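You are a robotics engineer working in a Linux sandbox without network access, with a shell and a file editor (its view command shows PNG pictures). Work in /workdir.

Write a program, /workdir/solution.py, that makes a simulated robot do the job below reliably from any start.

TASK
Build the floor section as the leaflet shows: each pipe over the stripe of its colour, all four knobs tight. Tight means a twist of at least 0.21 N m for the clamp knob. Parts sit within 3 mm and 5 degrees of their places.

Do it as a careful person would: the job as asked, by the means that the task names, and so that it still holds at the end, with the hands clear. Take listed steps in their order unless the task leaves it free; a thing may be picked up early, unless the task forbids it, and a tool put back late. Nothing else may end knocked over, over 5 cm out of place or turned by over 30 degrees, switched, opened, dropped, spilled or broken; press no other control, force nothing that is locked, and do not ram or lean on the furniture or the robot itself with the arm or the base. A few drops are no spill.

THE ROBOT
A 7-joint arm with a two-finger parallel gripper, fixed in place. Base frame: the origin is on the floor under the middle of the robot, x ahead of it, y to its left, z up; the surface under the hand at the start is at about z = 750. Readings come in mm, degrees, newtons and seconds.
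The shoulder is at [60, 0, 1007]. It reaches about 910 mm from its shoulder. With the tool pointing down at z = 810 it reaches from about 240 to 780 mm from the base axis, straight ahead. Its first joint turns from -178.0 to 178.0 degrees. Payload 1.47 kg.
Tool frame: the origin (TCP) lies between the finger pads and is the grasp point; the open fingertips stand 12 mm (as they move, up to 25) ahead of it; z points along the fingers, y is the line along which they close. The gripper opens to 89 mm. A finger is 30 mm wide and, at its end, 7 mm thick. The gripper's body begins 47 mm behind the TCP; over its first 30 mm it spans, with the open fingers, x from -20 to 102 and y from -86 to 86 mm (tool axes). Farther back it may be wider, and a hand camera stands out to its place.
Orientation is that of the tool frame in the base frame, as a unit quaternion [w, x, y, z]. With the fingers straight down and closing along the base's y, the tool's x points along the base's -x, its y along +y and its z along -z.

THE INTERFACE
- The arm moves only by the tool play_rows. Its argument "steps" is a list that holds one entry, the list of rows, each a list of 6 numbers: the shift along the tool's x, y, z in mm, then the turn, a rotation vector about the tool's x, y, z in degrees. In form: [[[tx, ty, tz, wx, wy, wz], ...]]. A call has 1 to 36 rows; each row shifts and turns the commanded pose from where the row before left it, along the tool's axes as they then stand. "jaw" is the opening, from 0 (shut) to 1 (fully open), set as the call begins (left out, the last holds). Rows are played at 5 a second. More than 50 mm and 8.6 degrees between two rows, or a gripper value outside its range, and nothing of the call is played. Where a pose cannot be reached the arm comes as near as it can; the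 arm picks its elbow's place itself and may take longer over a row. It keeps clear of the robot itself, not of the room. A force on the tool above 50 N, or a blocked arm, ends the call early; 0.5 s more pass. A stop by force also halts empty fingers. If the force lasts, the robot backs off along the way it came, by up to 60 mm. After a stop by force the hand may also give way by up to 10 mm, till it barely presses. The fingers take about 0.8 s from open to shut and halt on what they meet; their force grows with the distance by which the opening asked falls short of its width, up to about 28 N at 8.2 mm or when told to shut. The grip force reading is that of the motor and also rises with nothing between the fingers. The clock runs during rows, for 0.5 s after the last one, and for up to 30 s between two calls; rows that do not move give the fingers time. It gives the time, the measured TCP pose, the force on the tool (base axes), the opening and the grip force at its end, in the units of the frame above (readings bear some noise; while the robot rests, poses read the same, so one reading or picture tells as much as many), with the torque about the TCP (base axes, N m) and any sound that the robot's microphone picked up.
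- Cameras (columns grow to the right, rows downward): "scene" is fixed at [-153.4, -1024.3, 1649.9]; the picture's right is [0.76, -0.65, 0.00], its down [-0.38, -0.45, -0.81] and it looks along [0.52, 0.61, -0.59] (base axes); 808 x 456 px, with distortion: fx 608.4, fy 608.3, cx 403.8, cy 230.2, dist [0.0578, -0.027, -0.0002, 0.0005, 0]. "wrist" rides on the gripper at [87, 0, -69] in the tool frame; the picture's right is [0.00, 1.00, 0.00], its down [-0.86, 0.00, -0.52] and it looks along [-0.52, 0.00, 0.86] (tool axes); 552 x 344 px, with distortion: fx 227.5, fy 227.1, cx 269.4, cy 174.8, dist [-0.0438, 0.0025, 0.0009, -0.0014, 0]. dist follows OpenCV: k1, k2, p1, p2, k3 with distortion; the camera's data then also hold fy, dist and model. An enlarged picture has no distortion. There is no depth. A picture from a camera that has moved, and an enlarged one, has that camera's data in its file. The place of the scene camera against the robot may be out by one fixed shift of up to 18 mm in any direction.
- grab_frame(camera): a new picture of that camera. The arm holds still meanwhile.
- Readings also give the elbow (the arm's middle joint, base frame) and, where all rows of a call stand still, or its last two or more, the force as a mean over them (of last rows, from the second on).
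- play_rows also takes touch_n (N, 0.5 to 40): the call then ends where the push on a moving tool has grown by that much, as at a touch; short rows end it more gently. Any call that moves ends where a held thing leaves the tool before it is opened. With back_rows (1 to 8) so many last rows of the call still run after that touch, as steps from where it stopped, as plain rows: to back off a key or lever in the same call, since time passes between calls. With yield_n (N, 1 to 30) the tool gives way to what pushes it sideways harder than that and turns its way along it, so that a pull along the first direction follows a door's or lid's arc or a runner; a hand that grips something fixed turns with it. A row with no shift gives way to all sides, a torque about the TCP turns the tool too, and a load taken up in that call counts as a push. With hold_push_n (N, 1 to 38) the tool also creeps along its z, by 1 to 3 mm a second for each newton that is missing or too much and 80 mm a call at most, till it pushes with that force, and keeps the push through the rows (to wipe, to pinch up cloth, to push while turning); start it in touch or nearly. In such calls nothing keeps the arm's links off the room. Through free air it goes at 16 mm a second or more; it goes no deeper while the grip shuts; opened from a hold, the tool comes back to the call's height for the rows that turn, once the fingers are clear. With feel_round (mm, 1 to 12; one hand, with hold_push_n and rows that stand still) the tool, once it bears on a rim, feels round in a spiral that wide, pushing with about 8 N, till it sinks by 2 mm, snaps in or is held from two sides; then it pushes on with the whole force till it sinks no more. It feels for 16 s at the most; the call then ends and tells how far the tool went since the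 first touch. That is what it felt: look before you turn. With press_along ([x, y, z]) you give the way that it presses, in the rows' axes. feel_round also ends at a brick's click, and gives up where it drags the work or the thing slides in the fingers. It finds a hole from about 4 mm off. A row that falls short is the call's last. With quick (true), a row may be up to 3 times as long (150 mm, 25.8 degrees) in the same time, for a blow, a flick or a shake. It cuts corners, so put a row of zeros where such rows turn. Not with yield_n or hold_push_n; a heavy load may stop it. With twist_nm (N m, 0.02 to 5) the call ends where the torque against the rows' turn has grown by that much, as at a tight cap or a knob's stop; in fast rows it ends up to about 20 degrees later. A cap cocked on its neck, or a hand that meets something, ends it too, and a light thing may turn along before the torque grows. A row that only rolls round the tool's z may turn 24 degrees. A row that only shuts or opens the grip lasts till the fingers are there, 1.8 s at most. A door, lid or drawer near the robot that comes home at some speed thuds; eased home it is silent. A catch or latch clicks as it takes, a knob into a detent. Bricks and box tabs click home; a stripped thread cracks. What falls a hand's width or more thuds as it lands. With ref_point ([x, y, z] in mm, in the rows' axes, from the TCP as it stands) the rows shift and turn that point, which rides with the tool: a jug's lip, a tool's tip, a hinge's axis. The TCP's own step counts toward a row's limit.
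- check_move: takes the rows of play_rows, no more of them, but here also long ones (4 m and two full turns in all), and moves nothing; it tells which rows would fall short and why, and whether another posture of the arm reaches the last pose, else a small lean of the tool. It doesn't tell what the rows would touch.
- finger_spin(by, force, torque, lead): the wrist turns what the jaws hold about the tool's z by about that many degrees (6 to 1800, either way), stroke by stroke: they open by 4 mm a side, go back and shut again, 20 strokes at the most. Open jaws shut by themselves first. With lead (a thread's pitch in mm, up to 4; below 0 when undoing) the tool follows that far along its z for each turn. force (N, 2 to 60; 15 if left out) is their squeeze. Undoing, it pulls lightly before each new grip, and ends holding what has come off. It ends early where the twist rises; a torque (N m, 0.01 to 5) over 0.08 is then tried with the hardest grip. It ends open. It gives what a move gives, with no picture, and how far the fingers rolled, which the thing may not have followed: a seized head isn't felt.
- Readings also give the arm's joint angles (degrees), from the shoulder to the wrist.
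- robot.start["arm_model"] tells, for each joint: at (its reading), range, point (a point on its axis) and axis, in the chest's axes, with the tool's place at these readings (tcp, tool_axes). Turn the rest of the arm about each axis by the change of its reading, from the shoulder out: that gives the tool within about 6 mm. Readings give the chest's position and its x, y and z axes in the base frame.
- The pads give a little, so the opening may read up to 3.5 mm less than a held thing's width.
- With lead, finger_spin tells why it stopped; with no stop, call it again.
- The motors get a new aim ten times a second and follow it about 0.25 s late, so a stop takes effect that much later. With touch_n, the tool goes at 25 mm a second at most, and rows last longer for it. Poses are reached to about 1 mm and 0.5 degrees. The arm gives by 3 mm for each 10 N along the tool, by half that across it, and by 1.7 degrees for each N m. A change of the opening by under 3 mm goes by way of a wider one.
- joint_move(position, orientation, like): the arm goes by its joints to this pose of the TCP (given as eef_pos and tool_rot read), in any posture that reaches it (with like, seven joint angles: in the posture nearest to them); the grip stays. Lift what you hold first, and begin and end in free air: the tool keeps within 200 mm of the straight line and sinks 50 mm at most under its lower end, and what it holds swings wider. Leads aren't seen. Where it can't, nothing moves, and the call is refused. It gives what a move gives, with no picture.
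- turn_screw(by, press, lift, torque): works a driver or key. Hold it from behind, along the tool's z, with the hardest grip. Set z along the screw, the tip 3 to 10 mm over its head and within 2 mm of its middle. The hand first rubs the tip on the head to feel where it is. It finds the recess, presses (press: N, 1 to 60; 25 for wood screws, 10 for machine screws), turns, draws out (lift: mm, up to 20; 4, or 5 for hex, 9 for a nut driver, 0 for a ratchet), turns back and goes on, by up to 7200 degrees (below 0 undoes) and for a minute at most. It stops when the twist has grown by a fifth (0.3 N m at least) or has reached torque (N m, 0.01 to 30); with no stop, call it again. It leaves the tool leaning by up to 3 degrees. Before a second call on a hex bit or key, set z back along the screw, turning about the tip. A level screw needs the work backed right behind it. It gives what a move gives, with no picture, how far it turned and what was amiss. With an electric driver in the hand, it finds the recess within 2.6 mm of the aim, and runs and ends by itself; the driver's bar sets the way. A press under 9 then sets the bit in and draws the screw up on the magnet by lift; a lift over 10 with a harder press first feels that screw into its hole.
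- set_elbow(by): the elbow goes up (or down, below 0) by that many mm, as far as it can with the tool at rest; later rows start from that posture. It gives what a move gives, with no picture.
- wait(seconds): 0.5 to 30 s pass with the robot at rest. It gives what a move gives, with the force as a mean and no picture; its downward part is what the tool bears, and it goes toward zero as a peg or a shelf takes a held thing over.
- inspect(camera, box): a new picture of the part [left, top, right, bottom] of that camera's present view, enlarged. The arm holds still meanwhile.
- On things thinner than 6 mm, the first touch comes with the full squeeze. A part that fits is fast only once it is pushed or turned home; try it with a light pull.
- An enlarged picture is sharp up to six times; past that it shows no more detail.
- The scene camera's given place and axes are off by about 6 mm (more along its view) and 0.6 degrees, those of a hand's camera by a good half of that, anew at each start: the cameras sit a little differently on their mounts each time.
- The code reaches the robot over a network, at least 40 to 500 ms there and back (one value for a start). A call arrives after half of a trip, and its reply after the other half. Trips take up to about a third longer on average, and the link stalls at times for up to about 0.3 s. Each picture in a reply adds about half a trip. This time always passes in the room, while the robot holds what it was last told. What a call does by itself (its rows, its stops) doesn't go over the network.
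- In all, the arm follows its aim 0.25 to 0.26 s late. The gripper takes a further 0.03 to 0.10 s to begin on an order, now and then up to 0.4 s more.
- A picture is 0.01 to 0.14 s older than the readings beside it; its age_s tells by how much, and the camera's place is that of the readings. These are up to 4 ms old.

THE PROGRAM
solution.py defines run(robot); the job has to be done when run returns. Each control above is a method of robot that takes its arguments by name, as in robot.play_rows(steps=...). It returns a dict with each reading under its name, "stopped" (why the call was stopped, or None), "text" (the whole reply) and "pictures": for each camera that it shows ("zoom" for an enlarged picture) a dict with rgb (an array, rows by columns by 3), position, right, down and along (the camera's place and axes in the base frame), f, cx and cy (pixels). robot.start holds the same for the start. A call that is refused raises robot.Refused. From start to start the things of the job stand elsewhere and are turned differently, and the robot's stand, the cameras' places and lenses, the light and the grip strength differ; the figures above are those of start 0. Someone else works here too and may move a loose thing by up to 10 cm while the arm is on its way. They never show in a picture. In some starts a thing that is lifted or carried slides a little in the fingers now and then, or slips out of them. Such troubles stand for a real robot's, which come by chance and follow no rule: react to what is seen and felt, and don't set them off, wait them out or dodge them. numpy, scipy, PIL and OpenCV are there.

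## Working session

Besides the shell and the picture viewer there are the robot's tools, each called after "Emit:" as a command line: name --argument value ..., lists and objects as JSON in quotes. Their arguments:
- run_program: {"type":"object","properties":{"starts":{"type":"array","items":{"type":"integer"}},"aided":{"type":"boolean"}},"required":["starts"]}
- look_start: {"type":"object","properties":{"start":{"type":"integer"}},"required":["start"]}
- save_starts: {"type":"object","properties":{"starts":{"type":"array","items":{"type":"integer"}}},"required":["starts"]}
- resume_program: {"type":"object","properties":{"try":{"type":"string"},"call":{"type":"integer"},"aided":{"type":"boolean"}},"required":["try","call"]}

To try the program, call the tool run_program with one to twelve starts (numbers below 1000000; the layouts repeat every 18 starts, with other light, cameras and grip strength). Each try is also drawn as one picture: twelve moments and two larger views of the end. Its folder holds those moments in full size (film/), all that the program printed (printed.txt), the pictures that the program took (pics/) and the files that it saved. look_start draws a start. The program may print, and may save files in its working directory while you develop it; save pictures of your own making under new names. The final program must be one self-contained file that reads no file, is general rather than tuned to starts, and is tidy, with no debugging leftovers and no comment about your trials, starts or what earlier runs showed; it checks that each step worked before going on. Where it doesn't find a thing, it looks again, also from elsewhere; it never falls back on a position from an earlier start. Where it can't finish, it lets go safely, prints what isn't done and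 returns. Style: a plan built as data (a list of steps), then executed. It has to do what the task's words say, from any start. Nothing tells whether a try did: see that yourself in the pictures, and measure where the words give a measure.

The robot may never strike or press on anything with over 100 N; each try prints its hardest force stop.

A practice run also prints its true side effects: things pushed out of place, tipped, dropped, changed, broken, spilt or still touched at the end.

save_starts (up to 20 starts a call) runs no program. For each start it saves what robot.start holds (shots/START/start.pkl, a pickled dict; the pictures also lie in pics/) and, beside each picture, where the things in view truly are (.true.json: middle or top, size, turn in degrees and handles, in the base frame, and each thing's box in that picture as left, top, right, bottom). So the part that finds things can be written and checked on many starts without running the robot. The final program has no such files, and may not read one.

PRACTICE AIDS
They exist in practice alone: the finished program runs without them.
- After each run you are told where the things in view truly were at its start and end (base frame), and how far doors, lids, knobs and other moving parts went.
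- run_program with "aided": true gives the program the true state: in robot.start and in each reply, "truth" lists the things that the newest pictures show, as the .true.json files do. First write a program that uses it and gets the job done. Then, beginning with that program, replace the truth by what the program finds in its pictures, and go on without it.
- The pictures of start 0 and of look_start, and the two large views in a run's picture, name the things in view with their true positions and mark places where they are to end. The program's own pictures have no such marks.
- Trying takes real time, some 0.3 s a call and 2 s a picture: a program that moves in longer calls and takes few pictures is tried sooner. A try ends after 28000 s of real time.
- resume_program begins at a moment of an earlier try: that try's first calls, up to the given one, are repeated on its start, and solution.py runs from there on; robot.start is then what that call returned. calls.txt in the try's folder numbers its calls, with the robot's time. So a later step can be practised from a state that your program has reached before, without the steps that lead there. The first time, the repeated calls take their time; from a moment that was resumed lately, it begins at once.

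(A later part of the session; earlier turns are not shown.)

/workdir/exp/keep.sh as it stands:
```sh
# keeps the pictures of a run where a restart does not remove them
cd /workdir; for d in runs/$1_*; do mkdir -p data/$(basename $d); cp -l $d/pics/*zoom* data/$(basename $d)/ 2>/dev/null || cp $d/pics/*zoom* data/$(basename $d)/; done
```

Emit:
run_program --starts '[18,19,21,22,23,24,26,27,28,30,31,34]' --aided true

```text
start 18: the program ran to its end; ended at 40 s after 18 calls; force stops 0; side effects: none; picture: runs/019_start18/film.png
truly, at the start (base frame, mm): floor section base middle [568.0, -47.0, 808.0], turned -85.0 degrees; fluted dowel middle [420.0, 187.0, 770.0], turned 3.0 degrees; fluted dowel middle [442.0, 423.0, 770.0], turned -107.0 degrees; fluted dowel middle [760.0, 332.0, 770.0], turned -59.0 degrees; fluted dowel middle [492.0, 447.0, 770.0], turned 45.0 degrees; fluted dowel middle [474.0, 250.0, 770.0], turned 153.0 degrees; fluted dowel middle [555.0, 413.0, 770.0], turned -50.0 degrees; notched joist middle [542.0, 167.0, 781.0], turned -86.0 degrees; pipe guard middle [486.0, -413.0, 759.0], turned -95.0 degrees; notched joist middle [643.0, 257.0, 781.0], turned 78.0 degrees; pipe guard middle [647.0, -545.0, 759.0], turned 123.0 degrees; notched joist middle [615.0, 341.0, 781.0], turned -92.0 degrees; pipe guard middle [468.0, -507.0, 759.0], turned 6.0 degrees; red pipe middle [350.0, -45.0, 766.0], turned -90.0 degrees; blue pipe middle [396.0, -45.0, 766.0], turned -90.0 degrees; floor batten middle [516.0, -256.0, 759.0], turned -4.0 degrees
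truly, at the end (base frame, mm): floor section base middle [568.0, -47.0, 808.0], turned -85.0 degrees; fluted dowel middle [420.0, 187.0, 770.0], turned 3.0 degrees; fluted dowel middle [442.0, 423.0, 770.0], turned -107.0 degrees; fluted dowel middle [760.0, 332.0, 770.0], turned -59.0 degrees; fluted dowel middle [492.0, 447.0, 770.0], turned 45.0 degrees; fluted dowel middle [474.0, 250.0, 770.0], turned 153.0 degrees; fluted dowel middle [555.0, 413.0, 770.0], turned -50.0 degrees; notched joist middle [542.0, 167.0, 781.0], turned -86.0 degrees; pipe guard middle [486.0, -413.0, 759.0], turned -95.0 degrees; notched joist middle [643.0, 257.0, 781.0], turned 78.0 degrees; notched joist middle [615.0, 341.0, 781.0], turned -92.0 degrees; pipe guard middle [468.0, -507.0, 759.0], turned 6.0 degrees; red pipe middle [350.0, -45.0, 766.0], turned -90.0 degrees; blue pipe middle [396.0, -45.0, 766.0], turned -90.0 degrees; floor batten middle [516.0, -256.0, 759.0], turned -4.0 degrees; floor batten middle [519.0, -344.0, 759.0], turned 1.0 degrees
calls 18 pics 5 clock 40.0 cpu 5

start 19: the program ran to its end; ended at 1503 s after 908 calls; force stops 0; side effects: floor knob is still touched; picture: runs/019_start19/film.png
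truly, at the start (base frame, mm): floor section base middle [499.0, -110.0, 808.0], turned 90.0 degrees; fluted dowel middle [217.0, 127.0, 770.0], turned -100.0 degrees; fluted dowel middle [294.0, 356.0, 770.0], turned -5.0 degrees; fluted dowel middle [376.0, -116.0, 770.0], turned -79.0 degrees; fluted dowel middle [336.0, -18.0, 770.0], turned 15.0 degrees; fluted dowel middle [301.0, 428.0, 770.0], turned -19.0 degrees; fluted dowel middle [229.0, 275.0, 770.0], turned 160.0 degrees; notched joist middle [409.0, 128.0, 781.0], turned -85.0 degrees; pipe guard middle [664.0, -425.0, 759.0], turned -81.0 degrees; notched joist middle [471.0, 223.0, 781.0], turned -89.0 degrees; pipe guard middle [413.0, -502.0, 759.0], turned 62.0 degrees; notched joist middle [539.0, 390.0, 781.0], turned -42.0 degrees; pipe guard middle [279.0, -508.0, 759.0], turned 137.0 degrees; red pipe middle [250.0, -95.0, 766.0], turned -90.0 degrees; blue pipe middle [296.0, -95.0, 766.0], turned -90.0 degrees; floor batten middle [415.0, -303.0, 759.0], turned 0.0 degrees
truly, at the end (base frame, mm): floor section base middle [499.0, -110.0, 808.0], turned 90.0 degrees; fluted dowel middle [313.0, 371.0, 755.0], turned -68.0 degrees; notched joist middle [499.0, -235.0, 807.0], turned -90.0 degrees; pipe guard middle [500.0, -235.0, 832.0], turned -90.0 degrees; notched joist middle [499.0, -109.0, 807.0], turned -90.0 degrees; pipe guard middle [492.0, -341.0, 768.0], turned -88.0 degrees; notched joist middle [587.0, 143.0, 769.0], turned -55.0 degrees; pipe guard middle [481.0, -170.0, 785.0], turned -175.0 degrees; red pipe middle [517.0, -109.0, 830.0], turned -90.0 degrees; blue pipe middle [476.0, -33.0, 833.0], turned -103.0 degrees; floor batten middle [415.0, -297.0, 759.0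], turned 2.0 degrees; floor batten middle [414.0, -406.0, 759.0], turned 2.0 degrees; clamp knob middle [369.0, 38.0, 760.0], turned 87.0 degrees; clamp knob middle [251.0, 66.0, 760.0], turned -112.0 degrees; clamp knob middle [174.0, -56.0, 747.0], turned -13.0 degrees; clamp knob middle [595.0, 84.0, 760.0], turned -160.0 degrees
calls 908 pics 149 clock 1502.7 cpu 118

start 21: the program ran to its end; ended at 1027 s after 543 calls; force stops 0; side effects: none; picture: runs/019_start21/film.png
truly, at the start (base frame, mm): floor section base middle [438.0, 15.0, 808.0], turned -92.0 degrees; fluted dowel middle [330.0, 264.0, 770.0], turned -110.0 degrees; fluted dowel middle [583.0, 216.0, 770.0], turned -6.0 degrees; fluted dowel middle [480.0, 467.0, 770.0], turned -130.0 degrees; fluted dowel middle [327.0, 198.0, 770.0], turned -124.0 degrees; fluted dowel middle [195.0, 81.0, 770.0], turned -130.0 degrees; fluted dowel middle [297.0, 331.0, 770.0], turned -53.0 degrees; notched joist middle [453.0, 229.0, 781.0], turned -82.0 degrees; pipe guard middle [319.0, -439.0, 759.0], turned -103.0 degrees; notched joist middle [609.0, 484.0, 781.0], turned -74.0 degrees; pipe guard middle [438.0, -398.0, 759.0], turned -91.0 degrees; notched joist middle [501.0, 387.0, 781.0], turned -82.0 degrees; pipe guard middle [613.0, -382.0, 759.0], turned 22.0 degrees; red pipe middle [244.0, 9.0, 766.0], turned -93.0 degrees; blue pipe middle [290.0, 6.0, 766.0], turned -93.0 degrees; floor batten middle [370.0, -202.0, 759.0], turned 0.0 degrees
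truly, at the end (base frame, mm): floor section base middle [438.0, 15.0, 808.0], turned -92.0 degrees; fluted dowel middle [493.0, 100.0, 796.0], turned -20.0 degrees; fluted dowel middle [338.0, 257.0, 755.0], turned 155.0 degrees; fluted dowel middle [195.0, 81.0, 770.0], turned -130.0 degrees; fluted dowel middle [353.0, 241.0, 755.0], turned -178.0 degrees; notched joist middle [442.0, 149.0, 807.0], turned -100.0 degrees; pipe guard middle [397.0, -110.0, 785.0], turned -105.0 degrees; notched joist middle [556.0, 429.0, 781.0], turned -76.0 degrees; pipe guard middle [437.0, -400.0, 759.0], turned -92.0 degrees; notched joist middle [438.0, 15.0, 807.0], turned -92.0 degrees; pipe guard middle [528.0, -322.0, 759.0], turned -92.0 degrees; red pipe middle [242.0, 10.0, 766.0], turned -94.0 degrees; blue pipe middle [351.0, 127.0, 784.0], turned -23.0 degrees; floor batten middle [505.0, 14.0, 848.0], turned 89.0 degrees; floor batten middle [418.0, 15.0, 848.0], turned 86.0 degrees; clamp knob middle [284.0, 12.0, 764.0], turned 19.0 degrees
calls 543 pics 132 clock 1027.0 cpu 126

start 22: the program ran to its end; ended at 1130 s after 662 calls; force stops 0; side effects: none; picture: runs/019_start22/film.png
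truly, at the start (base frame, mm): floor section base middle [427.0, 64.0, 808.0], turned -90.0 degrees; fluted dowel middle [218.0, 304.0, 770.0], turned -35.0 degrees; fluted dowel middle [237.0, 521.0, 770.0], turned -123.0 degrees; fluted dowel middle [213.0, 352.0, 770.0], turned -49.0 degrees; fluted dowel middle [285.0, 483.0, 770.0], turned -7.0 degrees; fluted dowel middle [222.0, 558.0, 770.0], turned -79.0 degrees; fluted dowel middle [556.0, 185.0, 770.0], turned 16.0 degrees; notched joist middle [465.0, 287.0, 781.0], turned -89.0 degrees; pipe guard middle [290.0, -358.0, 759.0], turned -163.0 degrees; notched joist middle [486.0, 349.0, 781.0], turned -86.0 degrees; pipe guard middle [383.0, -415.0, 759.0], turned 170.0 degrees; notched joist middle [510.0, 488.0, 781.0], turned 76.0 degrees; pipe guard middle [637.0, -359.0, 759.0], turned 57.0 degrees; red pipe middle [205.0, -45.0, 758.0], turned -92.0 degrees; blue pipe middle [296.0, 55.0, 766.0], turned -90.0 degrees; floor batten middle [413.0, -165.0, 759.0], turned 1.0 degrees
truly, at the end (base frame, mm): floor section base middle [427.0, 64.0, 808.0], turned -90.0 degrees; fluted dowel middle [367.0, 189.0, 778.0], turned -65.0 degrees; fluted dowel middle [487.0, -81.0, 781.0], turned 159.0 degrees; fluted dowel middle [397.0, 241.0, 755.0], turned 82.0 degrees; fluted dowel middle [481.0, 174.0, 781.0], turned -130.0 degrees; fluted dowel middle [487.0, 189.0, 778.0], turned 1.0 degrees; notched joist middle [428.0, 64.0, 807.0], turned -90.0 degrees; pipe guard middle [423.0, 268.0, 767.0], turned -130.0 degrees; notched joist middle [431.0, -35.0, 811.0], turned -90.0 degrees; pipe guard middle [515.0, -131.0, 759.0], turned -167.0 degrees; notched joist middle [510.0, 488.0, 781.0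], turned 76.0 degrees; pipe guard middle [533.0, 12.0, 774.0], turned 110.0 degrees; red pipe middle [206.0, -45.0, 758.0], turned -92.0 degrees; blue pipe middle [413.0, 142.0, 810.0], turned -93.0 degrees; floor batten middle [495.0, 64.0, 849.0], turned 90.0 degrees; floor batten middle [480.0, -233.0, 759.0], turned -1.0 degrees
calls 662 pics 174 clock 1129.9 cpu 109

start 23: the program ran to its end; ended at 968 s after 547 calls; force stops 0; side effects: none; picture: runs/019_start23/film.png
truly, at the start (base frame, mm): floor section base middle [547.0, 16.0, 808.0], turned 84.0 degrees; fluted dowel middle [441.0, 403.0, 770.0], turned 50.0 degrees; fluted dowel middle [360.0, 467.0, 770.0], turned 119.0 degrees; fluted dowel middle [399.0, 448.0, 770.0], turned -105.0 degrees; fluted dowel middle [436.0, 375.0, 770.0], turned -16.0 degrees; fluted dowel middle [421.0, 342.0, 770.0], turned -25.0 degrees; fluted dowel middle [371.0, 545.0, 770.0], turned 75.0 degrees; notched joist middle [577.0, 221.0, 781.0], turned -92.0 degrees; pipe guard middle [656.0, -397.0, 759.0], turned -63.0 degrees; notched joist middle [618.0, 311.0, 781.0], turned 97.0 degrees; pipe guard middle [519.0, -359.0, 759.0], turned -30.0 degrees; notched joist middle [565.0, 393.0, 781.0], turned -89.0 degrees; pipe guard middle [731.0, -266.0, 759.0], turned -35.0 degrees; red pipe middle [341.0, 8.0, 766.0], turned -84.0 degrees; blue pipe middle [387.0, 12.0, 766.0], turned -84.0 degrees; floor batten middle [488.0, -233.0, 759.0], turned 5.0 degrees
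truly, at the end (base frame, mm): floor section base middle [547.0, 17.0, 808.0], turned 84.0 degrees; fluted dowel middle [422.0, 416.0, 755.0], turned 139.0 degrees; fluted dowel middle [604.0, 84.0, 796.0], turned -114.0 degrees; fluted dowel middle [662.0, 160.0, 755.0], turned -97.0 degrees; notched joist middle [533.0, -108.0, 807.0], turned -96.0 degrees; pipe guard middle [660.0, -336.0, 759.0], turned 94.0 degrees; notched joist middle [547.0, 16.0, 807.0], turned 84.0 degrees; pipe guard middle [534.0, -108.0, 832.0], turned 84.0 degrees; notched joist middle [572.0, 348.0, 769.0], turned -100.0 degrees; pipe guard middle [652.0, -129.0, 759.0], turned -15.0 degrees; red pipe middle [564.0, 12.0, 830.0], turned 84.0 degrees; blue pipe middle [395.0, 19.0, 769.0], turned -89.0 degrees; floor batten middle [480.0, 24.0, 848.0], turned 84.0 degrees; floor batten middle [640.0, -190.0, 777.0], turned 76.0 degrees; clamp knob middle [665.0, 183.0, 760.0], turned 61.0 degrees; clamp knob middle [485.0, -9.0, 867.0], turned -167.0 degrees
calls 547 pics 140 clock 967.9 cpu 106

start 24: the program ran to its end; ended at 1038 s after 576 calls; force stops 0; side effects: none; picture: runs/019_start24/film.png
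truly, at the start (base frame, mm): floor section base middle [473.0, 42.0, 808.0], turned -89.0 degrees; fluted dowel middle [246.0, 440.0, 770.0], turned 158.0 degrees; fluted dowel middle [514.0, 434.0, 770.0], turned -128.0 degrees; fluted dowel middle [352.0, 439.0, 770.0], turned 118.0 degrees; fluted dowel middle [319.0, 194.0, 770.0], turned 60.0 degrees; fluted dowel middle [216.0, 103.0, 770.0], turned 118.0 degrees; fluted dowel middle [308.0, 306.0, 770.0], turned 123.0 degrees; notched joist middle [465.0, 237.0, 781.0], turned -89.0 degrees; pipe guard middle [269.0, -398.0, 759.0], turned -72.0 degrees; notched joist middle [463.0, 318.0, 781.0], turned -80.0 degrees; pipe guard middle [400.0, -445.0, 759.0], turned -170.0 degrees; notched joist middle [318.0, 511.0, 781.0], turned -85.0 degrees; pipe guard middle [618.0, -430.0, 759.0], turned 119.0 degrees; red pipe middle [268.0, -6.0, 766.0], turned -92.0 degrees; blue pipe middle [314.0, -7.0, 766.0], turned -92.0 degrees; floor batten middle [393.0, -217.0, 759.0], turned 0.0 degrees
truly, at the end (base frame, mm): floor section base middle [473.0, 42.0, 808.0], turned -89.0 degrees; fluted dowel middle [450.0, 118.0, 796.0], turned 130.0 degrees; fluted dowel middle [496.0, 287.0, 755.0], turned -18.0 degrees; fluted dowel middle [422.0, 268.0, 755.0], turned -83.0 degrees; notched joist middle [471.0, 167.0, 807.0], turned -89.0 degrees; pipe guard middle [483.0, -178.0, 759.0], turned -80.0 degrees; notched joist middle [474.0, 42.0, 807.0], turned -89.0 degrees; pipe guard middle [447.0, -389.0, 759.0], turned -111.0 degrees; notched joist middle [471.0, 325.0, 781.0], turned -87.0 degrees; pipe guard middle [630.0, -451.0, 759.0], turned 123.0 degrees; red pipe middle [242.0, -22.0, 766.0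], turned -84.0 degrees; blue pipe middle [424.0, -47.0, 818.0], turned -107.0 degrees; floor batten middle [541.0, 44.0, 848.0], turned 91.0 degrees; floor batten middle [299.0, 25.0, 769.0], turned 110.0 degrees; clamp knob middle [283.0, 199.0, 760.0], turned -50.0 degrees; clamp knob middle [542.0, 255.0, 760.0], turned 154.0 degrees
calls 576 pics 146 clock 1038.2 cpu 102

start 26: the program ran to its end; ended at 1422 s after 821 calls; force stops 0; side effects: none; picture: runs/019_start26/film.png
truly, at the start (base frame, mm): floor section base middle [531.0, -93.0, 808.0], turned -85.0 degrees; fluted dowel middle [274.0, 279.0, 770.0], turned -121.0 degrees; fluted dowel middle [307.0, 107.0, 770.0], turned -11.0 degrees; fluted dowel middle [602.0, 147.0, 770.0], turned 17.0 degrees; fluted dowel middle [426.0, 292.0, 770.0], turned -66.0 degrees; fluted dowel middle [438.0, 428.0, 770.0], turned -160.0 degrees; fluted dowel middle [559.0, 413.0, 770.0], turned 151.0 degrees; notched joist middle [461.0, 132.0, 781.0], turned -95.0 degrees; pipe guard middle [424.0, -608.0, 759.0], turned 41.0 degrees; notched joist middle [548.0, 205.0, 781.0], turned -97.0 degrees; pipe guard middle [537.0, -530.0, 759.0], turned -161.0 degrees; notched joist middle [651.0, 338.0, 781.0], turned 77.0 degrees; pipe guard middle [685.0, -395.0, 759.0], turned 60.0 degrees; red pipe middle [296.0, -78.0, 766.0], turned -99.0 degrees; blue pipe middle [342.0, -85.0, 766.0], turned -99.0 degrees; floor batten middle [439.0, -314.0, 759.0], turned -1.0 degrees
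truly, at the end (base frame, mm): floor section base middle [533.0, -93.0, 808.0], turned -85.0 degrees; fluted dowel middle [523.0, -65.0, 781.0], turned -75.0 degrees; fluted dowel middle [443.0, 413.0, 755.0], turned -170.0 degrees; fluted dowel middle [704.0, 294.0, 755.0], turned -107.0 degrees; notched joist middle [523.0, 31.0, 807.0], turned -85.0 degrees; pipe guard middle [532.0, -94.0, 832.0], turned 94.0 degrees; notched joist middle [534.0, -93.0, 807.0], turned -85.0 degrees; pipe guard middle [524.0, 31.0, 832.0], turned 95.0 degrees; notched joist middle [553.0, 280.0, 794.0], turned 78.0 degrees; pipe guard middle [610.0, -209.0, 785.0], turned 94.0 degrees; red pipe middle [516.0, -96.0, 830.0], turned -85.0 degrees; blue pipe middle [348.0, -84.0, 769.0], turned -101.0 degrees; floor batten middle [600.0, -87.0, 848.0], turned -85.0 degrees; floor batten middle [461.0, -277.0, 777.0], turned -21.0 degrees; clamp knob middle [564.0, 78.0, 760.0], turned -53.0 degrees; clamp knob middle [479.0, 306.0, 762.0], turned -163.0 degrees
calls 821 pics 159 clock 1421.4 cpu 106

start 27: the program ran to its end; ended at 44 s after 18 calls; force stops 0; side effects: none; picture: runs/019_start27/film.png
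truly, at the start (base frame, mm): floor section base middle [467.0, 147.0, 808.0], turned -88.0 degrees; fluted dowel middle [418.0, 423.0, 770.0], turned -169.0 degrees; fluted dowel middle [551.0, 673.0, 770.0], turned -48.0 degrees; fluted dowel middle [328.0, 573.0, 770.0], turned 153.0 degrees; fluted dowel middle [209.0, 440.0, 770.0], turned 78.0 degrees; fluted dowel middle [614.0, 528.0, 770.0], turned -34.0 degrees; fluted dowel middle [301.0, 610.0, 770.0], turned 21.0 degrees; notched joist middle [551.0, 398.0, 781.0], turned -94.0 degrees; pipe guard middle [310.0, -284.0, 759.0], turned 89.0 degrees; notched joist middle [520.0, 480.0, 781.0], turned -94.0 degrees; pipe guard middle [466.0, -279.0, 759.0], turned 9.0 degrees; notched joist middle [465.0, 543.0, 781.0], turned -89.0 degrees; pipe guard middle [611.0, -325.0, 759.0], turned 114.0 degrees; red pipe middle [275.0, 167.0, 766.0], turned -91.0 degrees; blue pipe middle [321.0, 166.0, 766.0], turned -91.0 degrees; floor batten middle [403.0, -48.0, 759.0], turned 0.0 degrees
truly, at the end (base frame, mm): floor section base middle [467.0, 147.0, 808.0], turned -88.0 degrees; fluted dowel middle [418.0, 423.0, 770.0], turned -169.0 degrees; fluted dowel middle [551.0, 673.0, 770.0], turned -48.0 degrees; fluted dowel middle [328.0, 573.0, 770.0], turned 153.0 degrees; fluted dowel middle [209.0, 440.0, 770.0], turned 78.0 degrees; fluted dowel middle [614.0, 528.0, 770.0], turned -34.0 degrees; fluted dowel middle [301.0, 610.0, 770.0], turned 21.0 degrees; notched joist middle [551.0, 398.0, 781.0], turned -94.0 degrees; pipe guard middle [310.0, -284.0, 759.0], turned 89.0 degrees; notched joist middle [520.0, 480.0, 781.0], turned -94.0 degrees; pipe guard middle [466.0, -279.0, 759.0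], turned 9.0 degrees; notched joist middle [465.0, 543.0, 781.0], turned -89.0 degrees; pipe guard middle [611.0, -325.0, 759.0], turned 114.0 degrees; red pipe middle [275.0, 167.0, 766.0], turned -91.0 degrees; blue pipe middle [321.0, 166.0, 766.0], turned -91.0 degrees; floor batten middle [403.0, -48.0, 759.0], turned 0.0 degrees
calls 18 pics 5 clock 43.7 cpu 5

start 28: the program ran to its end; ended at 949 s after 490 calls; force stops 0; side effects: none; picture: runs/019_start28/film.png
truly, at the start (base frame, mm): floor section base middle [556.0, 131.0, 808.0], turned -90.0 degrees; fluted dowel middle [380.0, 585.0, 770.0], turned 49.0 degrees; fluted dowel middle [307.0, 350.0, 770.0], turned -115.0 degrees; fluted dowel middle [320.0, 386.0, 770.0], turned -16.0 degrees; fluted dowel middle [433.0, 616.0, 770.0], turned 174.0 degrees; fluted dowel middle [460.0, 391.0, 770.0], turned -25.0 degrees; fluted dowel middle [362.0, 305.0, 770.0], turned 147.0 degrees; notched joist middle [571.0, 333.0, 781.0], turned -99.0 degrees; pipe guard middle [420.0, -329.0, 759.0], turned -75.0 degrees; notched joist middle [666.0, 431.0, 781.0], turned 90.0 degrees; pipe guard middle [521.0, -342.0, 759.0], turned -157.0 degrees; notched joist middle [656.0, 514.0, 781.0], turned -79.0 degrees; pipe guard middle [747.0, -265.0, 759.0], turned -111.0 degrees; red pipe middle [334.0, 123.0, 766.0], turned -95.0 degrees; blue pipe middle [380.0, 119.0, 766.0], turned -95.0 degrees; floor batten middle [499.0, -104.0, 759.0], turned -1.0 degrees
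truly, at the end (base frame, mm): floor section base middle [556.0, 131.0, 808.0], turned -90.0 degrees; fluted dowel middle [622.0, 39.0, 796.0], turned 21.0 degrees; fluted dowel middle [484.0, 89.0, 781.0], turned -129.0 degrees; fluted dowel middle [405.0, 507.0, 755.0], turned 176.0 degrees; notched joist middle [557.0, 256.0, 807.0], turned -90.0 degrees; pipe guard middle [555.0, -77.0, 766.0], turned -90.0 degrees; notched joist middle [555.0, 130.0, 807.0], turned 90.0 degrees; pipe guard middle [582.0, -143.0, 759.0], turned -176.0 degrees; notched joist middle [561.0, 428.0, 781.0], turned -84.0 degrees; pipe guard middle [555.0, 168.0, 851.0], turned -90.0 degrees; red pipe middle [537.0, 71.0, 816.0], turned -90.0 degrees; blue pipe middle [573.0, 71.0, 816.0], turned -91.0 degrees; floor batten middle [624.0, 131.0, 848.0], turned 90.0 degrees; floor batten middle [504.0, -8.0, 807.0], turned 66.0 degrees; clamp knob middle [538.0, 266.0, 846.0], turned -129.0 degrees; clamp knob middle [498.0, 459.0, 760.0], turned -117.0 degrees
calls 490 pics 123 clock 948.7 cpu 100

start 30: the program ran to its end; ended at 1120 s after 582 calls; force stops 1, the hardest at 50 N; side effects: none; picture: runs/019_start30/film.png
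truly, at the start (base frame, mm): floor section base middle [496.0, 69.0, 808.0], turned -97.0 degrees; fluted dowel middle [470.0, 477.0, 770.0], turned 142.0 degrees; fluted dowel middle [275.0, 312.0, 770.0], turned -142.0 degrees; fluted dowel middle [311.0, 242.0, 770.0], turned -108.0 degrees; fluted dowel middle [262.0, 247.0, 770.0], turned -107.0 degrees; fluted dowel middle [251.0, 67.0, 770.0], turned 128.0 degrees; fluted dowel middle [272.0, 562.0, 770.0], turned 9.0 degrees; notched joist middle [509.0, 288.0, 781.0], turned -90.0 degrees; pipe guard middle [398.0, -429.0, 759.0], turned -36.0 degrees; notched joist middle [560.0, 362.0, 781.0], turned -82.0 degrees; pipe guard middle [544.0, -359.0, 759.0], turned -177.0 degrees; notched joist middle [592.0, 436.0, 781.0], turned -87.0 degrees; pipe guard middle [691.0, -354.0, 759.0], turned 27.0 degrees; red pipe middle [300.0, 55.0, 766.0], turned -90.0 degrees; blue pipe middle [346.0, 55.0, 766.0], turned -90.0 degrees; floor batten middle [447.0, -161.0, 759.0], turned -2.0 degrees
truly, at the end (base frame, mm): floor section base middle [496.0, 69.0, 808.0], turned -97.0 degrees; fluted dowel middle [421.0, 114.0, 796.0], turned -147.0 degrees; fluted dowel middle [477.0, 244.0, 755.0], turned -9.0 degrees; notched joist middle [511.0, 194.0, 807.0], turned -97.0 degrees; pipe guard middle [483.0, -56.0, 829.0], turned 89.0 degrees; notched joist middle [496.0, 70.0, 807.0], turned -97.0 degrees; pipe guard middle [510.0, 194.0, 834.0], turned -97.0 degrees; notched joist middle [503.0, -32.0, 795.0], turned -7.0 degrees; red pipe middle [481.0, 89.0, 831.0], turned -96.0 degrees; blue pipe middle [515.0, 77.0, 830.0], turned -97.0 degrees; floor batten middle [564.0, 62.0, 848.0], turned 83.0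 degrees; floor batten middle [458.0, 23.0, 848.0], turned 66.0 degrees; clamp knob middle [570.0, 107.0, 871.0], turned 167.0 degrees; clamp knob middle [370.0, 331.0, 760.0], turned -9.0 degrees; clamp knob middle [587.0, 379.0, 760.0], turned -149.0 degrees; clamp knob middle [449.0, 305.0, 760.0], turned -16.0 degrees
calls 582 pics 135 clock 1120.2 cpu 103

start 31: the program ran to its end; ended at 43 s after 18 calls; force stops 0; side effects: none; picture: runs/019_start31/film.png
truly, at the start (base frame, mm): floor section base middle [517.0, 32.0, 808.0], turned -87.0 degrees; fluted dowel middle [256.0, 426.0, 770.0], turned 38.0 degrees; fluted dowel middle [391.0, 203.0, 770.0], turned 96.0 degrees; fluted dowel middle [428.0, 507.0, 770.0], turned 120.0 degrees; fluted dowel middle [684.0, 273.0, 770.0], turned 36.0 degrees; fluted dowel middle [470.0, 375.0, 770.0], turned -16.0 degrees; fluted dowel middle [277.0, 372.0, 770.0], turned 78.0 degrees; notched joist middle [515.0, 237.0, 781.0], turned -89.0 degrees; pipe guard middle [656.0, -468.0, 759.0], turned 91.0 degrees; notched joist middle [515.0, 315.0, 781.0], turned -91.0 degrees; pipe guard middle [391.0, -384.0, 759.0], turned -89.0 degrees; notched joist middle [686.0, 433.0, 781.0], turned -24.0 degrees; pipe guard middle [577.0, -393.0, 759.0], turned 100.0 degrees; red pipe middle [290.0, 31.0, 766.0], turned -91.0 degrees; blue pipe middle [336.0, 30.0, 766.0], turned -91.0 degrees; floor batten middle [466.0, -213.0, 759.0], turned -2.0 degrees
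truly, at the end (base frame, mm): floor section base middle [517.0, 32.0, 808.0], turned -87.0 degrees; fluted dowel middle [256.0, 426.0, 770.0], turned 38.0 degrees; fluted dowel middle [391.0, 203.0, 770.0], turned 96.0 degrees; fluted dowel middle [428.0, 507.0, 770.0], turned 120.0 degrees; fluted dowel middle [684.0, 273.0, 770.0], turned 36.0 degrees; fluted dowel middle [470.0, 375.0, 770.0], turned -16.0 degrees; fluted dowel middle [277.0, 372.0, 770.0], turned 78.0 degrees; notched joist middle [515.0, 237.0, 781.0], turned -89.0 degrees; pipe guard middle [656.0, -468.0, 759.0], turned 91.0 degrees; notched joist middle [515.0, 315.0, 781.0], turned -91.0 degrees; pipe guard middle [391.0, -384.0, 759.0], turned -89.0 degrees; notched joist middle [686.0, 433.0, 781.0], turned -24.0 degrees; pipe guard middle [577.0, -393.0, 759.0], turned 100.0 degrees; red pipe middle [290.0, 31.0, 766.0], turned -91.0 degrees; blue pipe middle [336.0, 30.0, 766.0], turned -91.0 degrees; floor batten middle [466.0, -213.0, 759.0], turned -2.0 degrees
calls 18 pics 5 clock 43.3 cpu 5

start 34: the program ran to its end; ended at 1085 s after 524 calls; force stops 0; side effects: floor blue pipe is still touched; picture: runs/019_start34/film.png
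truly, at the start (base frame, mm): floor section base middle [496.0, 20.0, 808.0], turned -95.0 degrees; fluted dowel middle [360.0, 252.0, 755.0], turned 141.0 degrees; fluted dowel middle [474.0, 469.0, 770.0], turned -111.0 degrees; fluted dowel middle [428.0, 302.0, 770.0], turned 139.0 degrees; fluted dowel middle [456.0, 512.0, 770.0], turned 120.0 degrees; fluted dowel middle [377.0, 239.0, 770.0], turned 179.0 degrees; fluted dowel middle [272.0, 202.0, 770.0], turned -175.0 degrees; notched joist middle [567.0, 225.0, 781.0], turned 94.0 degrees; pipe guard middle [385.0, -462.0, 759.0], turned 50.0 degrees; notched joist middle [618.0, 294.0, 781.0], turned -90.0 degrees; pipe guard middle [521.0, -414.0, 759.0], turned 140.0 degrees; notched joist middle [466.0, 351.0, 781.0], turned -92.0 degrees; pipe guard middle [715.0, -392.0, 759.0], turned 137.0 degrees; red pipe middle [306.0, 17.0, 766.0], turned -90.0 degrees; blue pipe middle [352.0, 17.0, 766.0], turned -90.0 degrees; floor batten middle [450.0, -200.0, 759.0], turned 2.0 degrees
truly, at the end (base frame, mm): floor section base middle [496.0, 20.0, 808.0], turned -95.0 degrees; fluted dowel middle [421.0, 361.0, 755.0], turned 124.0 degrees; fluted dowel middle [465.0, 476.0, 755.0], turned -136.0 degrees; notched joist middle [506.0, 145.0, 807.0], turned 85.0 degrees; pipe guard middle [453.0, -388.0, 759.0], turned -77.0 degrees; notched joist middle [497.0, 20.0, 807.0], turned -95.0 degrees; pipe guard middle [507.0, 144.0, 832.0], turned -96.0 degrees; notched joist middle [482.0, 257.0, 781.0], turned -110.0 degrees; pipe guard middle [629.0, -335.0, 759.0], turned 134.0 degrees; red pipe middle [479.0, 22.0, 830.0], turned -94.0 degrees; blue pipe middle [293.0, 36.0, 769.0], turned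 -165.0 degrees; floor batten middle [564.0, 14.0, 848.0], turned 85.0 degrees; floor batten middle [429.0, -97.0, 820.0], turned 67.0 degrees; clamp knob middle [569.0, 74.0, 875.0], turned -97.0 degrees; clamp knob middle [352.0, -2.0, 760.0], turned 34.0 degrees; clamp knob middle [574.0, 384.0, 760.0], turned -75.0 degrees
calls 524 pics 138 clock 1084.6 cpu 103
```

```bash
cd /workdir; sh exp/keep.sh 019; du -sh data
```

```text
323M	data
```

```bash
cd /workdir && ls && ls runs | tail -30 && wc -l src/*.py && cat exp/build.sh
```

```text
__pycache__
data
exp
pics
runs
shots
solution.py
src
src_v017
start0
015_start2
015_start3
015_start4
015_start5
015_start6
015_start7
015_start8
015_start9
016_start2
017_start2
017_start3
017_start4
017_start5
017_start6
017_start7
017_start8
017_start9
018_start3
019_start18
019_start19
019_start21
019_start22
019_start23
019_start24
019_start26
019_start27
019_start28
019_start30
019_start31
019_start34
  138 src/00_head.py
  175 src/10_arm.py
  228 src/20_vision.py
  121 src/30_parts.py
  192 src/35_find.py
  255 src/40_scene.py
  240 src/50_rig.py
  314 src/60_build.py
 1663 total
cd /workdir; cat src/*.py "$@" > solution.py; python3 -m py_compile solution.py
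```

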